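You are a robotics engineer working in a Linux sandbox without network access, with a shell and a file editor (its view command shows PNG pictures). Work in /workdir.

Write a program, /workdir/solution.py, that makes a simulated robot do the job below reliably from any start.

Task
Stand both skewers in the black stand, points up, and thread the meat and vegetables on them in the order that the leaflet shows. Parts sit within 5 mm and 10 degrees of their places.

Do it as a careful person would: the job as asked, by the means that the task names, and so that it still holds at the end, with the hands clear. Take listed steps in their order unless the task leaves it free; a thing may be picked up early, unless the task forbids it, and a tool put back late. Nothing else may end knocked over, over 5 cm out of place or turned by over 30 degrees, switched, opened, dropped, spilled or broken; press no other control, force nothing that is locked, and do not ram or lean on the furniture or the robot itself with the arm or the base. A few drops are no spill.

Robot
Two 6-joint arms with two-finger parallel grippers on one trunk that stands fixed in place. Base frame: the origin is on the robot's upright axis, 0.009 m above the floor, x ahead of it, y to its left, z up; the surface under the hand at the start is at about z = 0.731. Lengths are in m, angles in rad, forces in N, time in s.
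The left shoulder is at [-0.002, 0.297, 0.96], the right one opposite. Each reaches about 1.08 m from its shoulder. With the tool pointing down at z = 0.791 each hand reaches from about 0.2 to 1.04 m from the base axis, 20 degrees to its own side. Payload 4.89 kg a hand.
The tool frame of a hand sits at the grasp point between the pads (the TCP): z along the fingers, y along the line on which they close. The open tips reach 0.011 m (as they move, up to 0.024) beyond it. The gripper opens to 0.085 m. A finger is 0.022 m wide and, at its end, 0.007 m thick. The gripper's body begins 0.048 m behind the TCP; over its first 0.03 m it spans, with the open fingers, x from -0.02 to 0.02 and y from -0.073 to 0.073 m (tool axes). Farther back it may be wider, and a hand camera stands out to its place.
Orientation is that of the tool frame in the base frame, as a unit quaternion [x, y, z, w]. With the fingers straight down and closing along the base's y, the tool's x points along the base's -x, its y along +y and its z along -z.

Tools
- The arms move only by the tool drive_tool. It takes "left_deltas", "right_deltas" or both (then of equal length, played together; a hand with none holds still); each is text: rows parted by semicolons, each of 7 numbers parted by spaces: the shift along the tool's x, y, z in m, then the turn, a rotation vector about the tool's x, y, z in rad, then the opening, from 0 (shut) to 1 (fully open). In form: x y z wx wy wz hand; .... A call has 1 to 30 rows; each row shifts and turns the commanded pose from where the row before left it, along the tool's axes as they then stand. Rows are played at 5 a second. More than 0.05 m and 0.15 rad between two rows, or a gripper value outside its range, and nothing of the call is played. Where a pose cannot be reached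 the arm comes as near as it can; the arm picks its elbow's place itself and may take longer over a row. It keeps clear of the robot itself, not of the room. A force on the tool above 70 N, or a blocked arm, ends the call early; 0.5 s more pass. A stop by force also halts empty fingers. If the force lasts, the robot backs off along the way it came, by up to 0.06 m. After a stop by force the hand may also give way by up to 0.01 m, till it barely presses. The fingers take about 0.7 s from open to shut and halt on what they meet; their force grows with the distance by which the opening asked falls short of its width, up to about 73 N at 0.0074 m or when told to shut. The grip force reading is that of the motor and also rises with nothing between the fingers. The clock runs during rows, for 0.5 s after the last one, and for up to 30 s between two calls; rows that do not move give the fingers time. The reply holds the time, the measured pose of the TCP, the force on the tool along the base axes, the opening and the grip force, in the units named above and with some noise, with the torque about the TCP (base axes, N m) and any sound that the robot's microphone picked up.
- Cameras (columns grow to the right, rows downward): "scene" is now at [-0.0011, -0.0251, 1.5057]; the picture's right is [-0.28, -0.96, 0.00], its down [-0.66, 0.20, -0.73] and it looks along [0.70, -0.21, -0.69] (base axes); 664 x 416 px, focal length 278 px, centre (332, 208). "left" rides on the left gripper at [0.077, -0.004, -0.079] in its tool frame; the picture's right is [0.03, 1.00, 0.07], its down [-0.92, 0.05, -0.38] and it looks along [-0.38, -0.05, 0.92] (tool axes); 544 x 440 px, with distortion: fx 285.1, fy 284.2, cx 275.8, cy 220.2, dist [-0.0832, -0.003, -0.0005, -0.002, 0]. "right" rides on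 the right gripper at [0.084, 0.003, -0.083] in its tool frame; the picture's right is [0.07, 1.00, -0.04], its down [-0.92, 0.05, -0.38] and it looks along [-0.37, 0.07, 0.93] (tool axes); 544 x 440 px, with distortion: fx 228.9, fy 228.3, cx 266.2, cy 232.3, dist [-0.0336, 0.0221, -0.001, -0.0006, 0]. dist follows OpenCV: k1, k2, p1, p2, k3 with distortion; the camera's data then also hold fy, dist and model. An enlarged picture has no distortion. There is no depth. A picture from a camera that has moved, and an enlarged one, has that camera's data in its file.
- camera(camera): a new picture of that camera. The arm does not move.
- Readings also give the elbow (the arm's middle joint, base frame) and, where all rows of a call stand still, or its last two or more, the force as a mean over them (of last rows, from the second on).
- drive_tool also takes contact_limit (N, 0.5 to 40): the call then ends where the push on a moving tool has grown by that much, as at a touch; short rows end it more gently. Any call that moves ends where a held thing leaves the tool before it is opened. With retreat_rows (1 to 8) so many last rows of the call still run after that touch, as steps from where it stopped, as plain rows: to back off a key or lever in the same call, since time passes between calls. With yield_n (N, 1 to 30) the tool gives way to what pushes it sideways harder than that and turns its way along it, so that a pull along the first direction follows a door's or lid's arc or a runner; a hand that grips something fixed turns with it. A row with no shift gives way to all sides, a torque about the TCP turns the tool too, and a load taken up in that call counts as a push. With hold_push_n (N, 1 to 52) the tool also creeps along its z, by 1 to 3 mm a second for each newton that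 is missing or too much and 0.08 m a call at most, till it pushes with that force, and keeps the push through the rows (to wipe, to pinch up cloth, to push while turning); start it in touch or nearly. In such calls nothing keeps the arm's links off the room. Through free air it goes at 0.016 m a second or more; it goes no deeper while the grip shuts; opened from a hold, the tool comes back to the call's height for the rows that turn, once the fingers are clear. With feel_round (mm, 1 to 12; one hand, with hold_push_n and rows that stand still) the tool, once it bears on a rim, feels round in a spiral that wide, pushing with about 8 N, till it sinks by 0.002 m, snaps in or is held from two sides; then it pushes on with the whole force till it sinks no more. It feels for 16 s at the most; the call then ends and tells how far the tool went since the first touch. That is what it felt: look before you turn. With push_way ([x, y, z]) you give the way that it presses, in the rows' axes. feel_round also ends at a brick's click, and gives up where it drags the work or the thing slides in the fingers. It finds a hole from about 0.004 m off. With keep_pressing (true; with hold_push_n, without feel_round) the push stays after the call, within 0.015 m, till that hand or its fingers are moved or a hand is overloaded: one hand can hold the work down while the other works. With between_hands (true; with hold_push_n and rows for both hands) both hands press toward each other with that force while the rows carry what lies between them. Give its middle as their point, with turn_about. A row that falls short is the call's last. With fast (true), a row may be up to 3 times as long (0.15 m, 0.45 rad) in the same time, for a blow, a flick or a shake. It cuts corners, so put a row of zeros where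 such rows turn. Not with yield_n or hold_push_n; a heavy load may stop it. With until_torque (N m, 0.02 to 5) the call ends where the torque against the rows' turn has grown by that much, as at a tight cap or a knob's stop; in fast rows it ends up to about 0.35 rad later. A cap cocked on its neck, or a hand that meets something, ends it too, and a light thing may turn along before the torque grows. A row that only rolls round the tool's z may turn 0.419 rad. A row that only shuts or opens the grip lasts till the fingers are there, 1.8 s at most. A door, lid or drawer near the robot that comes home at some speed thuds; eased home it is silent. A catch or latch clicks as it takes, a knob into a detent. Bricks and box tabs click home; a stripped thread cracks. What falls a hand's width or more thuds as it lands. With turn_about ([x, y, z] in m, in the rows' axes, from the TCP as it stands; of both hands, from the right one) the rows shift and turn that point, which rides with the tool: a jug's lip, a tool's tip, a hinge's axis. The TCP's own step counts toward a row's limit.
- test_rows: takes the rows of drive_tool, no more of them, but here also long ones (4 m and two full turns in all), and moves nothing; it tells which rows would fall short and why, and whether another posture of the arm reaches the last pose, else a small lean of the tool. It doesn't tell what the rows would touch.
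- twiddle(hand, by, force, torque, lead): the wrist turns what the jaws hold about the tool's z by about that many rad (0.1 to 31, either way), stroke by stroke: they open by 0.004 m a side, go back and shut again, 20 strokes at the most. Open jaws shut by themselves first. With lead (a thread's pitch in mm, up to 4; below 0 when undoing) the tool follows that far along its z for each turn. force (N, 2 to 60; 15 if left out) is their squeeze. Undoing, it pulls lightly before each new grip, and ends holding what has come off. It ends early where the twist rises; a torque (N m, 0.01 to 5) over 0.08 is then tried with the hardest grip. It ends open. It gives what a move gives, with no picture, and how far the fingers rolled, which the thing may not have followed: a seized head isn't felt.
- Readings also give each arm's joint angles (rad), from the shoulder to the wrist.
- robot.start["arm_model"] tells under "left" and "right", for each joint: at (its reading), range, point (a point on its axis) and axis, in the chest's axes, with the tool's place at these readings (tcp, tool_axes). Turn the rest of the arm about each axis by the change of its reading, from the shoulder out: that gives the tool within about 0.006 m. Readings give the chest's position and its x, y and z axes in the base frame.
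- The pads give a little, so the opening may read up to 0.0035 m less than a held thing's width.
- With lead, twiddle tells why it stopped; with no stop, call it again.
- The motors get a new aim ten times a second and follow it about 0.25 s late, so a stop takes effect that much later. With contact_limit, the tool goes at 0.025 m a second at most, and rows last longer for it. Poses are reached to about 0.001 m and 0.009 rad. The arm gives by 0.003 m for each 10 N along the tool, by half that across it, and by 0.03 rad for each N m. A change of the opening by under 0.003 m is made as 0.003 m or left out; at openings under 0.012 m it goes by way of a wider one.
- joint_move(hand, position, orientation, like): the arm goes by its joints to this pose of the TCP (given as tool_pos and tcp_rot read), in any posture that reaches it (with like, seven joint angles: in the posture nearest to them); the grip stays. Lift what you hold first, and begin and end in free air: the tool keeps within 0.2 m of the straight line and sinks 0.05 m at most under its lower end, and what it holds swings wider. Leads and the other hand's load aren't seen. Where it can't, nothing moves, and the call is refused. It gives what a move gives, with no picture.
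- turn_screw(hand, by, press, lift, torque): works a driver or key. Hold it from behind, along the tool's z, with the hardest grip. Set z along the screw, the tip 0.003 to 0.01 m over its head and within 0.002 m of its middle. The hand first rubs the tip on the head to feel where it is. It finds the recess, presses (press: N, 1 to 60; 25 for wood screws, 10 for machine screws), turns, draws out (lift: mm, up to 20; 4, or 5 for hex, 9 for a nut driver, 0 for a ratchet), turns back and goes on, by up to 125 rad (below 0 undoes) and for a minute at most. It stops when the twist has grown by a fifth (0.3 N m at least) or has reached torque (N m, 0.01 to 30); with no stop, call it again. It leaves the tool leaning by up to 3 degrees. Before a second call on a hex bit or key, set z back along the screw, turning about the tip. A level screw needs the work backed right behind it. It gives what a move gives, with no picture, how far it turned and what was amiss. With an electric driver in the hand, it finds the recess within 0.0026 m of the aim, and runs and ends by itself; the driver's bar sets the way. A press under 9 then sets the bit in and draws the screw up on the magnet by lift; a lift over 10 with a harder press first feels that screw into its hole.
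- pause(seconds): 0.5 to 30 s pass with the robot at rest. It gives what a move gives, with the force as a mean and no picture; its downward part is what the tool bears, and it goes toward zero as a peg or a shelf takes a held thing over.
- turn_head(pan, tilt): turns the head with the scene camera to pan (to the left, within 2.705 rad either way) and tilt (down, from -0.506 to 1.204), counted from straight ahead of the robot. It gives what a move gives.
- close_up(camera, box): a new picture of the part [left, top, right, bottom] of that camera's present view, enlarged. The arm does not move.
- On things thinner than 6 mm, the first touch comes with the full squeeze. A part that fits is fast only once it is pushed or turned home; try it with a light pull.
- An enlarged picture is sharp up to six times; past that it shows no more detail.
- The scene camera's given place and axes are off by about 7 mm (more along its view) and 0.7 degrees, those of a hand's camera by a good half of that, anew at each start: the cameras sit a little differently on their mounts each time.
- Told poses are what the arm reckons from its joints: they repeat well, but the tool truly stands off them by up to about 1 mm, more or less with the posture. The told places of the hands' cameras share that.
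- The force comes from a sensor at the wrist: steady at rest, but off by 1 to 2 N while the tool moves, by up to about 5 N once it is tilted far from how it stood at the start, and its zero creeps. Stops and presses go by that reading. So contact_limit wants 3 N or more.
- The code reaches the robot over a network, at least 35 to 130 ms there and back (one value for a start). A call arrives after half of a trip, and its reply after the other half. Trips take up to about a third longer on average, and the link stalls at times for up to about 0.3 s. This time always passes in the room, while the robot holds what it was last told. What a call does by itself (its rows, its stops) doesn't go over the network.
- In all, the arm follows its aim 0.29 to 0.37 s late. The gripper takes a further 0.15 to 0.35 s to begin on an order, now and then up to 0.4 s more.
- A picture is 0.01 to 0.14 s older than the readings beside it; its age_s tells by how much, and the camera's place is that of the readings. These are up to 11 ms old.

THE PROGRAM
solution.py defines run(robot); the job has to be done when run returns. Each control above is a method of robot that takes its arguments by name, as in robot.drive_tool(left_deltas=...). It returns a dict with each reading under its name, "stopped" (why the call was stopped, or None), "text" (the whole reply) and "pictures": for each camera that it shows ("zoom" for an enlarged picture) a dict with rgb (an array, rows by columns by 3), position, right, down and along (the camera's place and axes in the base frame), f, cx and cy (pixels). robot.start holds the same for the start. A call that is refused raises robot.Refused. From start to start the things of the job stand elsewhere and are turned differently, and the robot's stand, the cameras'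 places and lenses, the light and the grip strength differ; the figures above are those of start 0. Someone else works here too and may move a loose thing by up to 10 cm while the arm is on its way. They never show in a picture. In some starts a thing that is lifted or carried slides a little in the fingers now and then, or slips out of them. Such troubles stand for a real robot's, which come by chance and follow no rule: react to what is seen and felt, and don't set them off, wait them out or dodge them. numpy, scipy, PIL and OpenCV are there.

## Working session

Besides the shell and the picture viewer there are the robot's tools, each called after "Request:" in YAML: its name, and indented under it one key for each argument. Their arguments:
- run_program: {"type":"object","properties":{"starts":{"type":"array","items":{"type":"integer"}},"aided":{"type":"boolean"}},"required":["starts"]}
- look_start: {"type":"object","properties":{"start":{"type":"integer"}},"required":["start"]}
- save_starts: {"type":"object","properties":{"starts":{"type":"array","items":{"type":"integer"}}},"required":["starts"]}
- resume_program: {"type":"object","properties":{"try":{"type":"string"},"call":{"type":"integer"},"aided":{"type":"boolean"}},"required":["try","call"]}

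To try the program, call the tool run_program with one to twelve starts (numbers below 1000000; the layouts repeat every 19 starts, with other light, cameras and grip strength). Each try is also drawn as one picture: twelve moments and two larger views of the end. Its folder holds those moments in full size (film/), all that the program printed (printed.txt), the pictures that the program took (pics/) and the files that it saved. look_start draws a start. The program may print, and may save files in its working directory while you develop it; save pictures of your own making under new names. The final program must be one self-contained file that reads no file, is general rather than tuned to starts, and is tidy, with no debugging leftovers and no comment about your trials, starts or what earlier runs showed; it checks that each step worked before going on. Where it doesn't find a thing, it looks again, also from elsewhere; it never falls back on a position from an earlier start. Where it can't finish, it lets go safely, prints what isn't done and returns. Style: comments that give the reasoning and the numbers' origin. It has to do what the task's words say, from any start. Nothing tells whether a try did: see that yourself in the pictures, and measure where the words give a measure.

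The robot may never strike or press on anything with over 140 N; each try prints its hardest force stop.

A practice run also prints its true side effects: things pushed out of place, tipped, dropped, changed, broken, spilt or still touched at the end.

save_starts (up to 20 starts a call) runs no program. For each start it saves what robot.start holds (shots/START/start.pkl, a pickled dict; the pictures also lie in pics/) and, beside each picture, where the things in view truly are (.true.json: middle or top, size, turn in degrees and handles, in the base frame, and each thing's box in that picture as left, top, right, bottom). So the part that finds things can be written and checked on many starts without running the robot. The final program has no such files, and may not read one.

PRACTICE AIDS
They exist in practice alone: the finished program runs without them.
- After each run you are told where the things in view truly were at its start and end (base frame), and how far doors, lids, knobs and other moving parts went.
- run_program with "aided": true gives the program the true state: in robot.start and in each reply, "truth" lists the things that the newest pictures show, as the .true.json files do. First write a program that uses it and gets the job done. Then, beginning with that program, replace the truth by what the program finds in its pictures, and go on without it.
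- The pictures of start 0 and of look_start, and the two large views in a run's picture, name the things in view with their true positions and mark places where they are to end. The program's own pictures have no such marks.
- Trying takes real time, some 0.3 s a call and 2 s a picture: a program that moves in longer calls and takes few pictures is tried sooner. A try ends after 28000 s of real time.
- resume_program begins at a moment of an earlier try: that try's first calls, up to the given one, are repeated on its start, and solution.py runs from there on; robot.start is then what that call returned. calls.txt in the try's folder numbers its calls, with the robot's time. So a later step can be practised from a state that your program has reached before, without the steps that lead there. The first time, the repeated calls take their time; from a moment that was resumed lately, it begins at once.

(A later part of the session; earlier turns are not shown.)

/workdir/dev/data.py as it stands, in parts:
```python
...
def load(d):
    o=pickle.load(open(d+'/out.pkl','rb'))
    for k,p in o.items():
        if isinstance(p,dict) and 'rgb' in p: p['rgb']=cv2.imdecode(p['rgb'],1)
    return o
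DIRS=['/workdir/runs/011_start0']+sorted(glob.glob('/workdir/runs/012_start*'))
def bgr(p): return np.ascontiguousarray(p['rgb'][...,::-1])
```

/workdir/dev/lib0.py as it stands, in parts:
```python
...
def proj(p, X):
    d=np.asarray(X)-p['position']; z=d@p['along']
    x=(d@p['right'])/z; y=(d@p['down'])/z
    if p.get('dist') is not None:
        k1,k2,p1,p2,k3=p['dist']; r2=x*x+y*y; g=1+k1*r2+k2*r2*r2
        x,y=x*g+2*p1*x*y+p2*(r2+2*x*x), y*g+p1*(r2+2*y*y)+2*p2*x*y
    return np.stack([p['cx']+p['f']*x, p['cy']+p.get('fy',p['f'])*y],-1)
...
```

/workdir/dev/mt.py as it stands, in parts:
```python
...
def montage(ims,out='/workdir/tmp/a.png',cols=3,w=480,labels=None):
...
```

View /workdir/tmp/a.png

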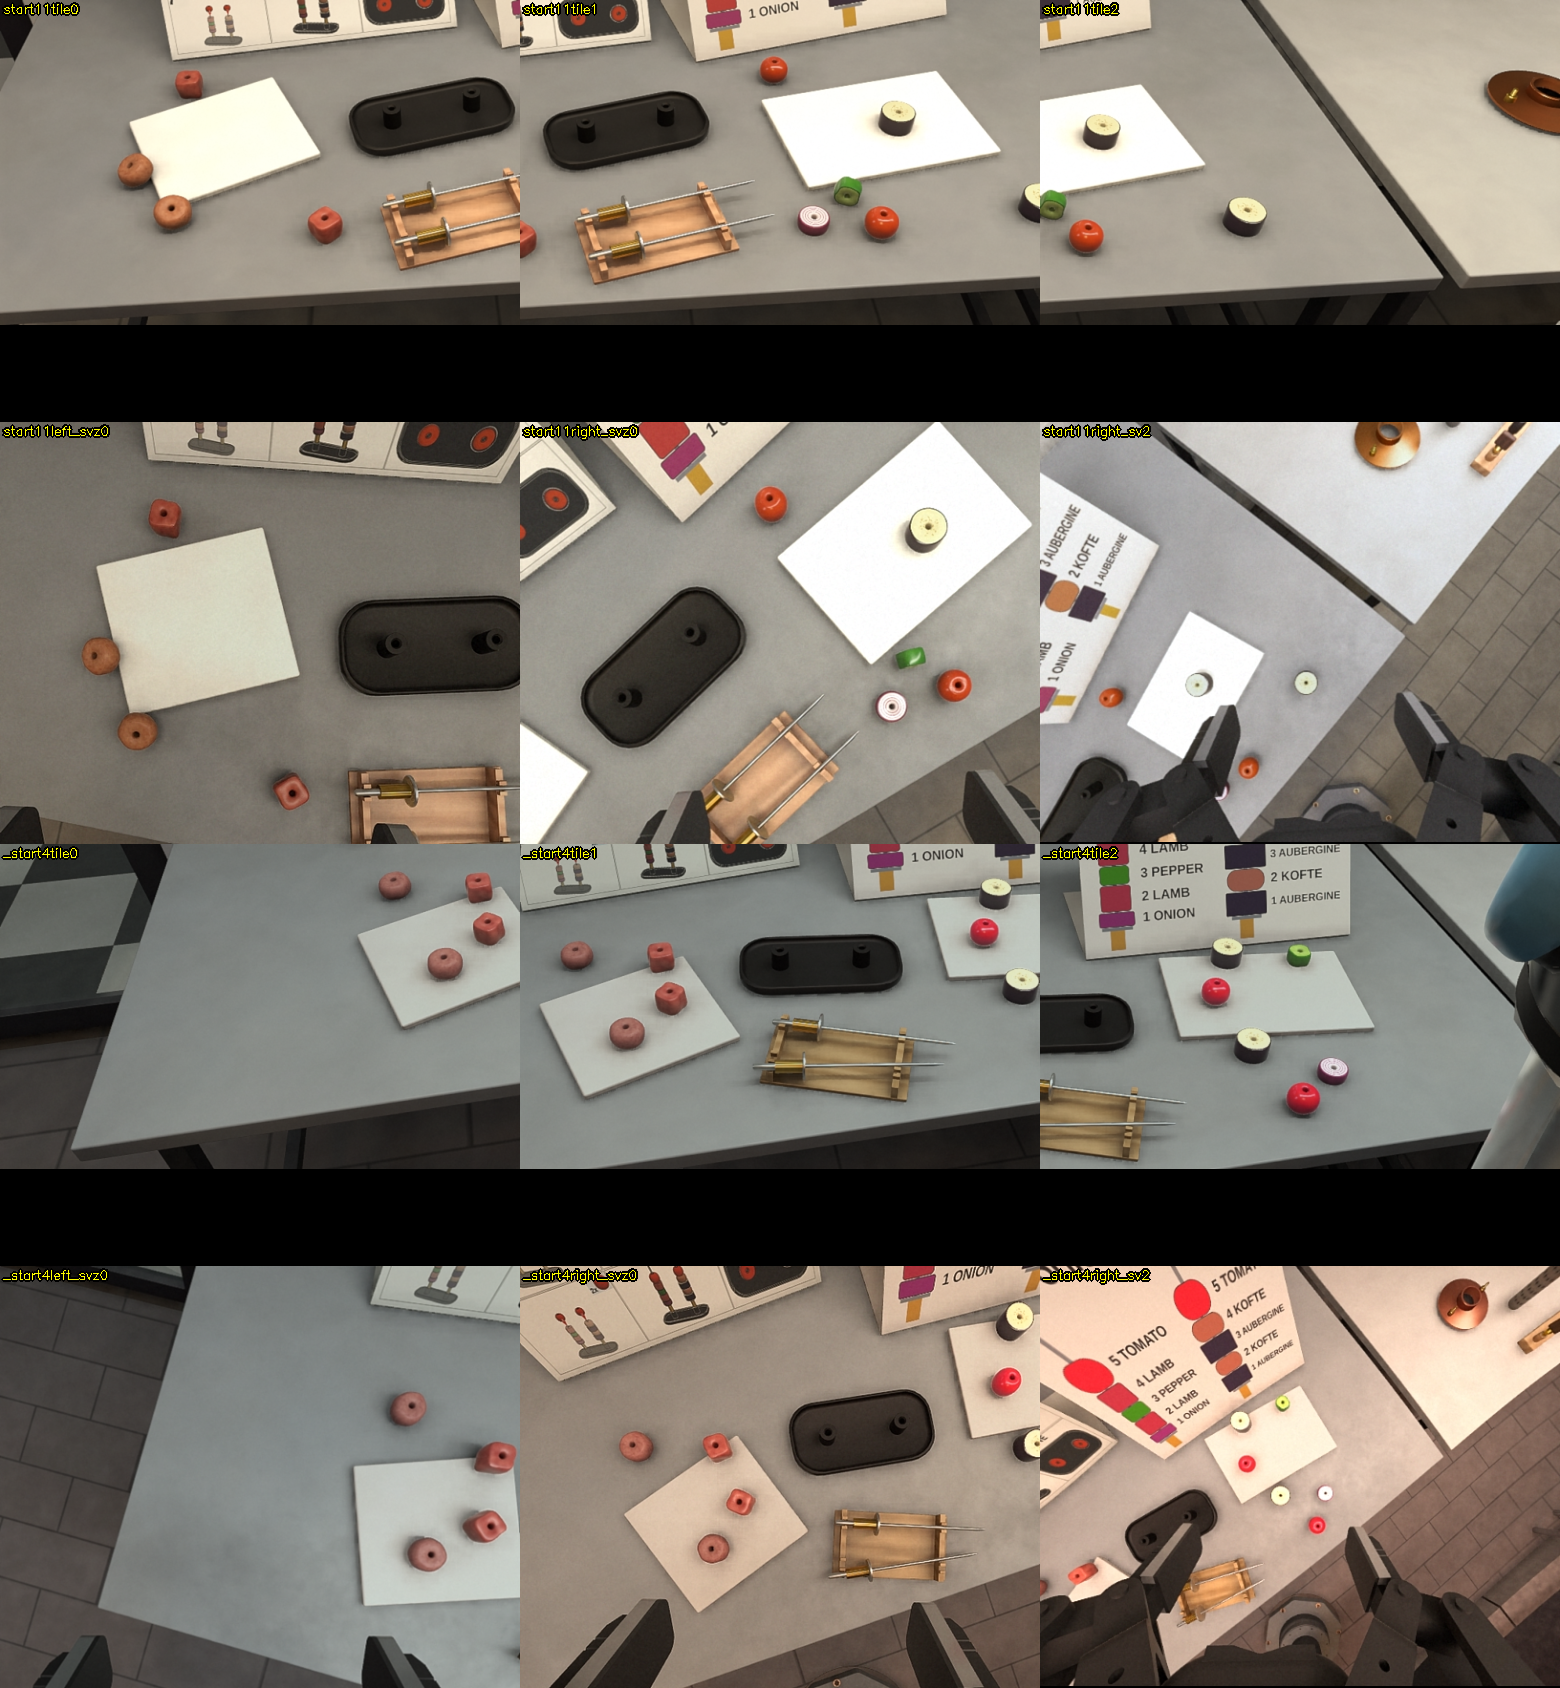

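```bash
cd /workdir; ls; ls dev; ls runs; cat dev/lib0.py; cat dev/lib1.py
```

```text
dev
pics
runs
shots
solution.py
start0
tmp
__pycache__
cmp.py
data.py
lib0.py
lib1.py
mt.py
002_start1
003_start0
004_start0
006_start0
007_start0
008_start0
009_start0
010_start0
011_start0
011_start1
011_start11
011_start16
011_start18
011_start21
011_start3
011_start4
011_start5
011_start8
012_start1
012_start11
012_start16
012_start18
012_start3
012_start4
012_start5
012_start8
import numpy as np, pickle, cv2
from scipy.spatial.transform import Rotation as R
def proj(p, X):
    d=np.asarray(X)-p['position']; z=d@p['along']
    x=(d@p['right'])/z; y=(d@p['down'])/z
    if p.get('dist') is not None:
        k1,k2,p1,p2,k3=p['dist']; r2=x*x+y*y; g=1+k1*r2+k2*r2*r2
        x,y=x*g+2*p1*x*y+p2*(r2+2*x*x), y*g+p1*(r2+2*y*y)+2*p2*x*y
    return np.stack([p['cx']+p['f']*x, p['cy']+p.get('fy',p['f'])*y],-1)
def zoom(robot,cam,p,X,w):
    u,v=proj(p,X); H,W=p['rgb'].shape[:2]; h=w*H/W
    u=np.clip(u,w/2,W-w/2); v=np.clip(v,h/2,H-h/2)
    return robot.close_up(camera=cam,box=[float(u-w/2),float(v-h/2),float(u+w/2),float(v+h/2)])
def quat(M): return [float(a) for a in R.from_matrix(M).as_quat()]
def tool(az,th,flip=False):
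    az,th=np.radians([az,th])
    M=R.from_euler('z',az).as_matrix()@R.from_euler('y',-th).as_matrix()@np.diag([-1.,1,-1])
    return M@np.diag([-1.,-1,1]) if flip else M
def loadpic(f):
    import json
    f=f[:-4] if f.endswith('.png') else f
    p={k:(np.array(v) if isinstance(v,list) else v) for k,v in json.load(open(f+'.json')).items()}
    p['rgb']=cv2.imread(f+'.png')[...,::-1].copy(); return p
def rect(p,O,a,b,lim,s,gamma=1,grid=10):
    "plane O + u a + v b, lim in mm (u0,u1,v0,v1), s px/mm"
    uu=lim[0]+np.arange(int((lim[1]-lim[0])*s))/s; vv=lim[3]-np.arange(int((lim[3]-lim[2])*s))/s
    X=np.asarray(O)+uu[None,:,None]*np.asarray(a)/1000+vv[:,None,None]*np.asarray(b)/1000
    uv=proj(p,X).astype(np.float32)
    im=cv2.remap(np.ascontiguousarray(p['rgb'][...,::-1]),uv[...,0],uv[...,1],cv2.INTER_CUBIC)
    im=(255*(im/255.)**gamma).astype(np.uint8)
    if grid:
      for u in range(-500,501,grid):
        x=int((u-lim[0])*s); cv2.putText(im,str(u),(x-10,12),0,0.33,(0,255,255))
        for v in range(-500,501,grid):
            y=int((lim[3]-v)*s); cv2.circle(im,(x,y),1,(0,0,255),-1); cv2.putText(im,str(v),(0,y+4),0,0.33,(0,255,255))
    return im
from lib0 import *
Z=np.array([0,0,1.])
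def unit(v): v=np.asarray(v,float); return v/np.linalg.norm(v)
class Hand:
    def __init__(s,robot,name):
        s.robot,s.name=robot,name; s.side=1 if name=='left' else -1
        s.base=np.array([0.06,0.42*s.side,0.96]); s.read(robot.start); s.sync(); s.grip=min(1,s.width/0.085)
    def read(s,r):
        n=s.name; s.r=r
        s.P=np.array(r[n+'_tool_pos']); s.M=R.from_quat(r[n+'_tcp_rot']).as_matrix()
        s.F=np.array(r[n+'_contact_force']); s.T=np.array(r[n+'_torque']); s.width=r[n+'_gripper_width']; s.gf=r[n+'_grip_force']; s.q=np.array(r[n+'_joint angles'])
    def sync(s): s.cP,s.cM=s.P.copy(),s.M.copy()
    def ik(s,P,M):
        z=M[:,2]; W=P-0.242*z-s.base; rho=np.hypot(*W[:2])
        phi=np.arctan2(W[1],W[0])+s.side*np.arcsin(0.134/rho)
        u=np.array([np.cos(phi),np.sin(phi),0]); a=np.cross(Z,u); n=-unit(np.cross(a,z))
        W4=W-0.1*n; r,h=W4@u,W4[2]; d=np.hypot(r,h)
        c=(d*d-0.425**2-0.392**2)/(2*0.425*0.392)
        if abs(c)>1: return None
        q3=np.arccos(c); q1=np.arctan2(r,h)-np.arctan2(0.392*np.sin(q3),0.425+0.392*c)
        q4=q1+q3+np.arctan2(n[2],n@u); q5=np.arccos(-s.side*z@a)
        q6=s.side*np.arctan2(np.cross(n,M[:,0])@z,-n@M[:,0])
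        return np.array([-s.side*phi,q1,0,q3,q4,q5,q6])
    def jump(s,P,M):
        q=s.ik(np.asarray(P),M); assert q is not None and abs(q[6])<3.05,q
        r=s.robot.joint_move(hand=s.name,position=[float(v) for v in P],orientation=quat(M),like=[float(v) for v in q])
        s.read(r); s.cP,s.cM=np.array(P,float),M
        if r['stopped'] or np.abs(s.q-q).max()>0.05: print('jump',r['stopped'],q.round(3),s.q)
        return r
    def move(s,P=None,M=None,grip=None,step=0.03,turn=0.12,still=0,**kw):
        P=s.cP if P is None else np.asarray(P,float); M=s.cM if M is None else M
        if grip is not None: s.grip=grip
        w=R.from_matrix(s.cM.T@M).as_rotvec(); d=P-s.cP
        n=max(1,int(np.ceil(max(np.linalg.norm(d)/step,np.linalg.norm(w)/turn))))
        rows=[];Mi=s.cM; dM=R.from_rotvec(w/n).as_matrix()
        for i in range(n):
            rows.append([*(Mi.T@d/n),*(w/n),s.grip]); Mi=Mi@dM
        rows+=[[0]*6+[s.grip]]*still
        for i in range(0,len(rows),30):
            r=s.robot.drive_tool(**{s.name+'_deltas':';'.join(' '.join('%.6f'%v for v in row) for row in rows[i:i+30])},**kw)
            s.read(r)
            if r['stopped']: print('stopped:',r['stopped']); s.sync(); return r
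        s.cP,s.cM=P.copy(),M
        return r
    def show(s,tag=''):
        print(tag,'t',s.r['time_s'],'P',s.P,'err',(1000*(s.P-s.cP)).round(1),'F',s.F,'T',s.T,'w',s.width,'gf',s.gf)
    def pic(s): 
        r=s.robot.camera(camera=s.name); s.truth=r.get('truth'); s.p=r['pictures'][s.name]; return s.p
    def zoom(s,X,k):
        return zoom(s.robot,s.name,s.p,X,544/k)['pictures']['zoom']
def campose(h,X,M,dist):
    "TCP so that camera is dist above X"
    c=h.M.T@(h.p['position']-h.P)
    return np.asarray(X)+dist*Z-M@c
```

```bash
cd /workdir; cat solution.py; cat dev/data.py dev/mt.py
```

```text
import sys; sys.path.insert(0,'/workdir/dev')
from lib1 import *
def run(robot):
    L,Rt=Hand(robot,'left'),Hand(robot,'right'); out={}; T={}
    def keep(k,p,h=None,**kw):
        p=dict(p); p['rgb']=cv2.imencode('.png',p['rgb'])[1]; p.update(kw)
        if h: p['P'],p['M'],p['width']=h.P,h.M,h.width
        out[k]=p
    def note(tr):
        for t in tr or []: T.setdefault((t['name'],round(t['centre'][0],2),round(t['centre'][1],2)),t)
    park={L:[0.4,0.55,1.1],Rt:[0.4,-0.72,1.1]}
    for h in (L,Rt): h.move(h.cP+max(0,1.06-h.cP[2])*Z); h.jump(park[h],tool(0,0)); h.pic()
    r=robot.camera(camera='scene'); sp=r['pictures']['scene']; keep('scene',sp); note(r['truth'])
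    k=sp['f']/280
    for i,y in enumerate((0.22,-0.2,-0.62)): keep('tile%d'%i,zoom(robot,'scene',sp,[0.8,y,0.74],170*k)['pictures']['zoom'])
    keep('cards',zoom(robot,'scene',sp,[1.08,-0.15,0.84],260*k)['pictures']['zoom'])
    def feasible(h,X,dist):
        a0=np.degrees(np.arctan2(*(np.array(X)-h.base)[1::-1]))
        for d in sorted(range(-40,41,4),key=abs):
            M=tool(a0+d*h.side*-1,49,True); P=campose(h,X,M,dist)
            qs=[h.ik(p,M) for p in (P,[P[0],P[1],1.05])]
            if all(q is not None and abs(q[6])<3.0 and q[3]>0.3 for q in qs): return P,M
    for h in (Rt,L):
        s=h.side
        for i,y in enumerate((-0.15,-0.25,-0.55) if s<0 else (0.2,0.1)):
            M=tool(0,0) @ R.from_euler('y',0).as_matrix()
            M=tool(-25 if s<0 else 10,25,True) if y>-0.4 else tool(-45,25,True)
            h.jump(campose(h,[0.74,y,0.74],M,0.47),M); h.move(still=1); keep('%s_sv%d'%(h.name,i),h.pic(),h); note(h.truth)
            keep('%s_svz%d'%(h.name,i),h.zoom([0.84,y,0.74],1.7),h)
        M=tool(0,0); h.jump([0.62,0.42*s-0.1,0.93],M)
        for w in (1,0.5):
            h.move(grip=w,still=3); h.pic(); keep('%s_fing%d'%(h.name,w*10),h.zoom(h.P+0.012*M[:,2],1.8),h)
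        h.move(h.cP+0.15*Z,grip=0.7)
        things=[t for t in T.values() if t['name'].split()[-1] in('round','chunk','tomato','cube','ball') and (t['centre'][1]<-0.15)==(s<0)]
        for j,t in enumerate(things):
            X=np.array(t['centre']); f=feasible(h,X,0.21)
            if not f: continue
            P,M=f; h.jump([P[0],P[1],1.05],M); h.move(P,step=0.045,still=1); p=h.pic()
            keep('%s_look%d'%(h.name,j),h.zoom(X,3),h,thing=t,truth=h.truth); 
            if j%3==0: keep('%s_wide%d'%(h.name,j),p,h,thing=t,truth=h.truth)
            h.move([P[0],P[1],1.05],step=0.045)
        h.jump(park[h],tool(0,0))
    out['truth']=list(T.values())
    pickle.dump(out,open('out.pkl','wb'))
import pickle,cv2,glob,numpy as np
def load(d):
    o=pickle.load(open(d+'/out.pkl','rb'))
    for k,p in o.items():
        if isinstance(p,dict) and 'rgb' in p: p['rgb']=cv2.imdecode(p['rgb'],1)
    return o
DIRS=['/workdir/runs/011_start0']+sorted(glob.glob('/workdir/runs/012_start*'))
def bgr(p): return np.ascontiguousarray(p['rgb'][...,::-1])
import cv2,sys,glob,numpy as np,os
def montage(ims,out='/workdir/tmp/a.png',cols=3,w=480,labels=None):
    cells=[]
    for k,im in enumerate(ims):
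        lab=labels[k] if labels else None
        if isinstance(im,str): lab=lab or os.path.basename(im)[:-4]; im=cv2.imread(im)
        if im.ndim==2: im=cv2.cvtColor(im,cv2.COLOR_GRAY2BGR)
        im=cv2.resize(im,(w,int(w*im.shape[0]/im.shape[1])),interpolation=cv2.INTER_AREA if im.shape[1]>w else cv2.INTER_CUBIC)
        if lab: cv2.putText(im,lab,(3,13),0,0.42,(0,0,0),3);cv2.putText(im,lab,(3,13),0,0.42,(0,255,255),1)
        cells.append(im)
    H=max(c.shape[0] for c in cells); rows=-(-len(cells)//cols)
    o=np.zeros((rows*H,cols*w,3),np.uint8)
    for k,c in enumerate(cells): o[k//cols*H:k//cols*H+c.shape[0],k%cols*w:k%cols*w+w]=c
    if os.path.exists(out): os.remove(out)
    cv2.imwrite(out,o)
if __name__=='__main__':
    montage(sys.argv[3:],cols=int(sys.argv[1]),w=int(sys.argv[2]))
```

View /workdir/start0/pics/000_scene.png

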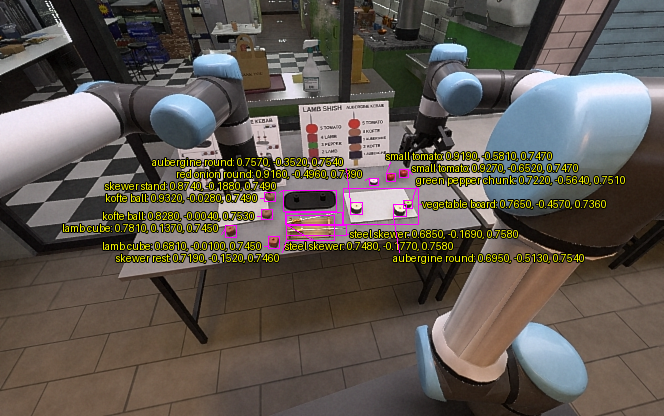

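```bash
cd /workdir/dev; cat > v1.py <<'E'
from data import *; from mt import montage
o=load(DIRS[0]); print(list(o.keys()))
for t in o['truth']: print(t)
o2=load(DIRS[5])
montage([bgr(x[k]) for x in (o,o2) for k in ('tile0','tile1','tile2')]+[bgr(o['cards']),bgr(o2['cards']),bgr(o2['scene'])],cols=3,w=664)
print({k:v for k,v in o['tile1'].items() if k!='rgb'})
print({k:v for k,v in o['right_look0'].items() if k not in('rgb','truth')})
print({k:v for k,v in o['right_wide0'].items() if k not in('rgb','truth')})
E
python v1.py
```

```text
['scene', 'tile0', 'tile1', 'tile2', 'cards', 'right_sv0', 'right_svz0', 'right_sv1', 'right_svz1', 'right_sv2', 'right_svz2', 'right_fing10', 'right_fing5', 'right_look0', 'right_wide0', 'right_look1', 'right_look2', 'right_look3', 'right_wide3', 'right_look4', 'right_look5', 'left_sv0', 'left_svz0', 'left_sv1', 'left_svz1', 'left_fing10', 'left_fing5', 'left_look0', 'left_wide0', 'left_look1', 'left_look2', 'left_look3', 'left_wide3', 'truth']
{'name': 'skewer stand', 'centre': [0.874, -0.188, 0.749], 'size': [0.22, 0.11, 0.036], 'yaw': -102.0, 'tilt': 0, 'foot_top_z': [0.731, 0.767]}
{'name': 'steel skewer', 'centre': [0.685, -0.169, 0.758], 'size': [0.033, 0.033, 0.224], 'yaw': 172.0, 'tilt': 90, 'foot_top_z': [0.741, 0.775]}
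{'name': 'steel skewer', 'centre': [0.748, -0.177, 0.758], 'size': [0.033, 0.033, 0.224], 'yaw': -176.0, 'tilt': 90, 'foot_top_z': [0.741, 0.775]}
{'name': 'red onion round', 'centre': [0.916, -0.496, 0.739], 'size': [0.039, 0.038, 0.016], 'yaw': 24.0, 'tilt': 0, 'foot_top_z': [0.731, 0.747]}
{'name': 'lamb cube', 'centre': [0.781, 0.137, 0.745], 'size': [0.033, 0.034, 0.028], 'yaw': -162.0, 'tilt': 0, 'foot_top_z': [0.731, 0.759]}
{'name': 'green pepper chunk', 'centre': [0.722, -0.564, 0.751], 'size': [0.032, 0.032, 0.02], 'yaw': -19.0, 'tilt': 0, 'foot_top_z': [0.741, 0.761]}
{'name': 'lamb cube', 'centre': [0.681, -0.01, 0.745], 'size': [0.033, 0.034, 0.028], 'yaw': 63.0, 'tilt': 0, 'foot_top_z': [0.731, 0.759]}
{'name': 'small tomato', 'centre': [0.927, -0.652, 0.747], 'size': [0.037, 0.036, 0.032], 'yaw': -102.0, 'tilt': 0, 'foot_top_z': [0.731, 0.763]}
{'name': 'aubergine round', 'centre': [0.695, -0.513, 0.754], 'size': [0.046, 0.045, 0.026], 'yaw': -8.0, 'tilt': 0, 'foot_top_z': [0.741, 0.767]}
{'name': 'kofte ball', 'centre': [0.828, -0.004, 0.753], 'size': [0.041, 0.04, 0.024], 'yaw': 148.0, 'tilt': 0, 'foot_top_z': [0.741, 0.765]}
{'name': 'aubergine round', 'centre': [0.757, -0.352, 0.754], 'size': [0.046, 0.045, 0.026], 'yaw': 172.0, 'tilt': 0, 'foot_top_z': [0.741, 0.767]}
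{'name': 'kofte ball', 'centre': [0.932, -0.028, 0.749], 'size': [0.041, 0.04, 0.024], 'yaw': -121.0, 'tilt': 31, 'foot_top_z': [0.725, 0.773]}
{'name': 'small tomato', 'centre': [0.919, -0.581, 0.747], 'size': [0.037, 0.036, 0.032], 'yaw': 91.0, 'tilt': 0, 'foot_top_z': [0.731, 0.763]}
{'name': 'skewer rest', 'centre': [0.719, -0.152, 0.746], 'size': [0.175, 0.1, 0.03], 'yaw': -103.0, 'tilt': 0, 'foot_top_z': [0.731, 0.761]}
{'name': 'vegetable board', 'centre': [0.765, -0.457, 0.736], 'size': [0.27, 0.18, 0.01], 'yaw': -99.0, 'tilt': 0, 'foot_top_z': [0.731, 0.741]}
{'name': 'meat board', 'centre': [0.906, 0.083, 0.736], 'size': [0.2, 0.18, 0.01], 'yaw': -92.0, 'tilt': 0, 'foot_top_z': [0.731, 0.741]}
{'position': array([-1.1000e-03, -2.5100e-02,  1.5057e+00]), 'right': array([-0.2835, -0.959 ,  0.    ]), 'down': array([-0.6595,  0.1949, -0.726 ]), 'along': array([ 0.6962, -0.2058, -0.6877]), 'f': 1093.6, 'cx': 389.9, 'cy': 214.3, 'age_s': 0.047}
{'position': array([ 0.8032, -0.4864,  1.0475]), 'right': array([-0.0737, -0.9938,  0.0825]), 'down': array([-0.8922,  0.0286, -0.4508]), 'along': array([ 0.4457, -0.1069, -0.8888]), 'f': 679.7, 'cx': 323.2, 'cy': 140.0, 'age_s': 0.03, 'thing': {'name': 'red onion round', 'centre': [0.916, -0.496, 0.739], 'size': [0.039, 0.038, 0.016], 'yaw': 24.0, 'tilt': 0, 'foot_top_z': [0.731, 0.747]}, 'P': array([ 0.809 , -0.4851,  0.929 ]), 'M': array([[ 6.52499425e-01, -8.76223224e-02,  7.52706336e-01],
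       [-5.77551653e-02, -9.96153654e-01, -6.58956649e-02],
       [ 7.55585098e-01, -4.75795408e-04, -6.55050328e-01]]), 'width': 0.0597}
{'position': array([ 0.8031, -0.4865,  1.0475]), 'right': array([-0.0737, -0.9938,  0.0825]), 'down': array([-0.8922,  0.0287, -0.4508]), 'along': array([ 0.4457, -0.1069, -0.8887]), 'f': 228.9, 'cx': 266.2, 'cy': 232.3, 'fy': 228.3, 'dist': array([-0.0336,  0.0221, -0.001 , -0.0006,  0.    ]), 'model': 'radial', 'age_s': 0.023, 'thing': {'name': 'red onion round', 'centre': [0.916, -0.496, 0.739], 'size': [0.039, 0.038, 0.016], 'yaw': 24.0, 'tilt': 0, 'foot_top_z': [0.731, 0.747]}, 'P': array([ 0.809 , -0.4851,  0.929 ]), 'M': array([[ 6.52499425e-01, -8.76223224e-02,  7.52706336e-01],
       [-5.77551653e-02, -9.96153654e-01, -6.58956649e-02],
       [ 7.55585098e-01, -4.75795408e-04, -6.55050328e-01]]), 'width': 0.0597}
```

View /workdir/tmp/a.png

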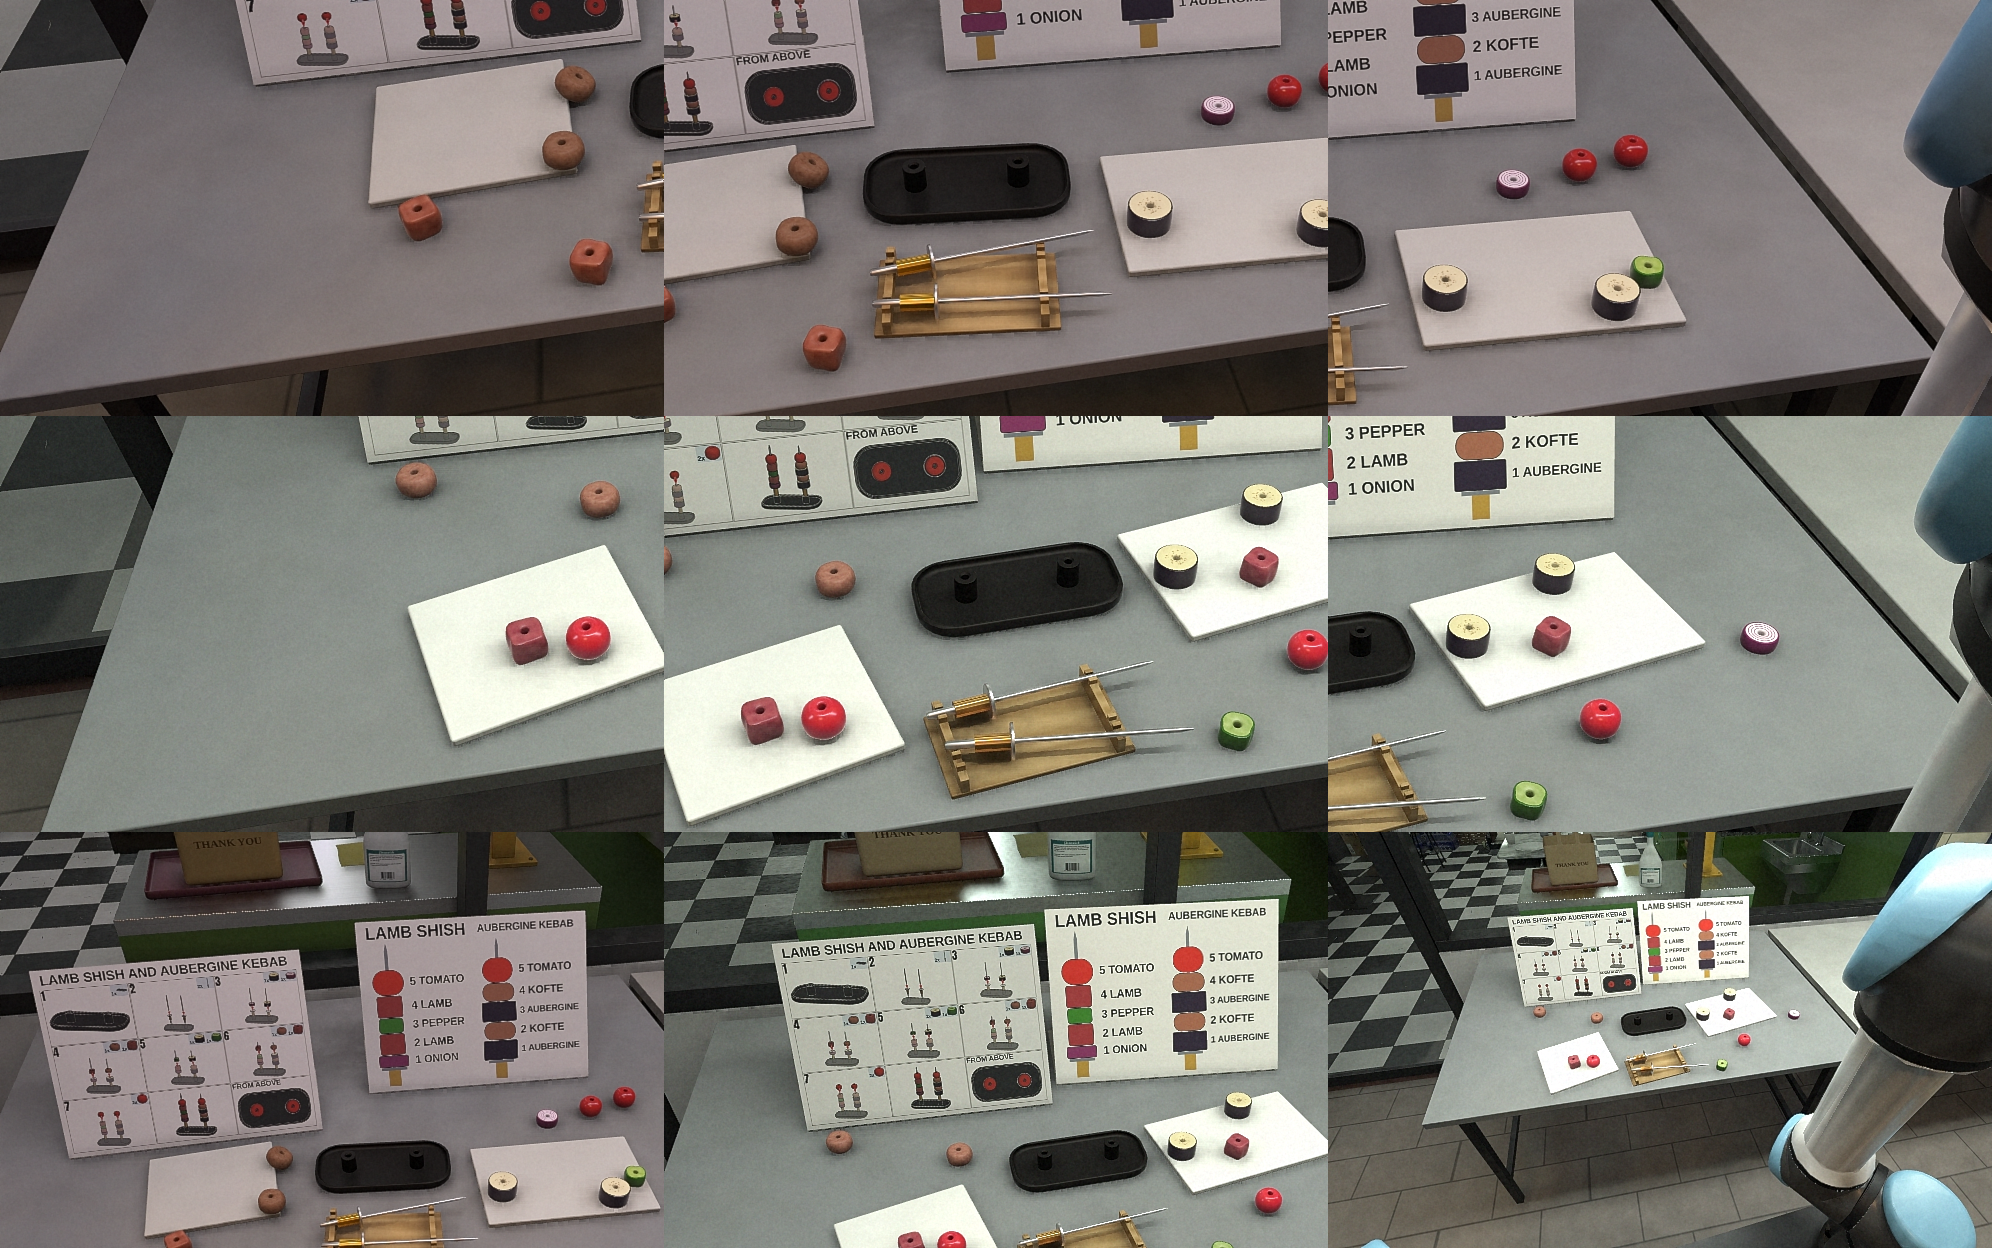

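```bash
cd /workdir/dev; cat > v2.py <<'E'
from data import *; from mt import montage; from lib0 import *
ims=[];labs=[]
for d in DIRS:
    o=load(d)
    for k,p in o.items():
        if '_look' in k:
            u,v=proj(p,p['thing']['centre']); u,v=int(u),int(v)
            im=cv2.copyMakeBorder(bgr(p),150,150,150,150,0)
            ims.append((p['thing']['name'],im[v+150-110:v+150+110,u+150-110:u+150+110],d[-7:]+' t%d'%p['thing']['tilt']))
ims.sort(key=lambda a:a[0])
print(len(ims))
montage([a[1] for a in ims],cols=12,w=165,labels=[a[2] for a in ims])
E
python v2.py
```

```text
90
```

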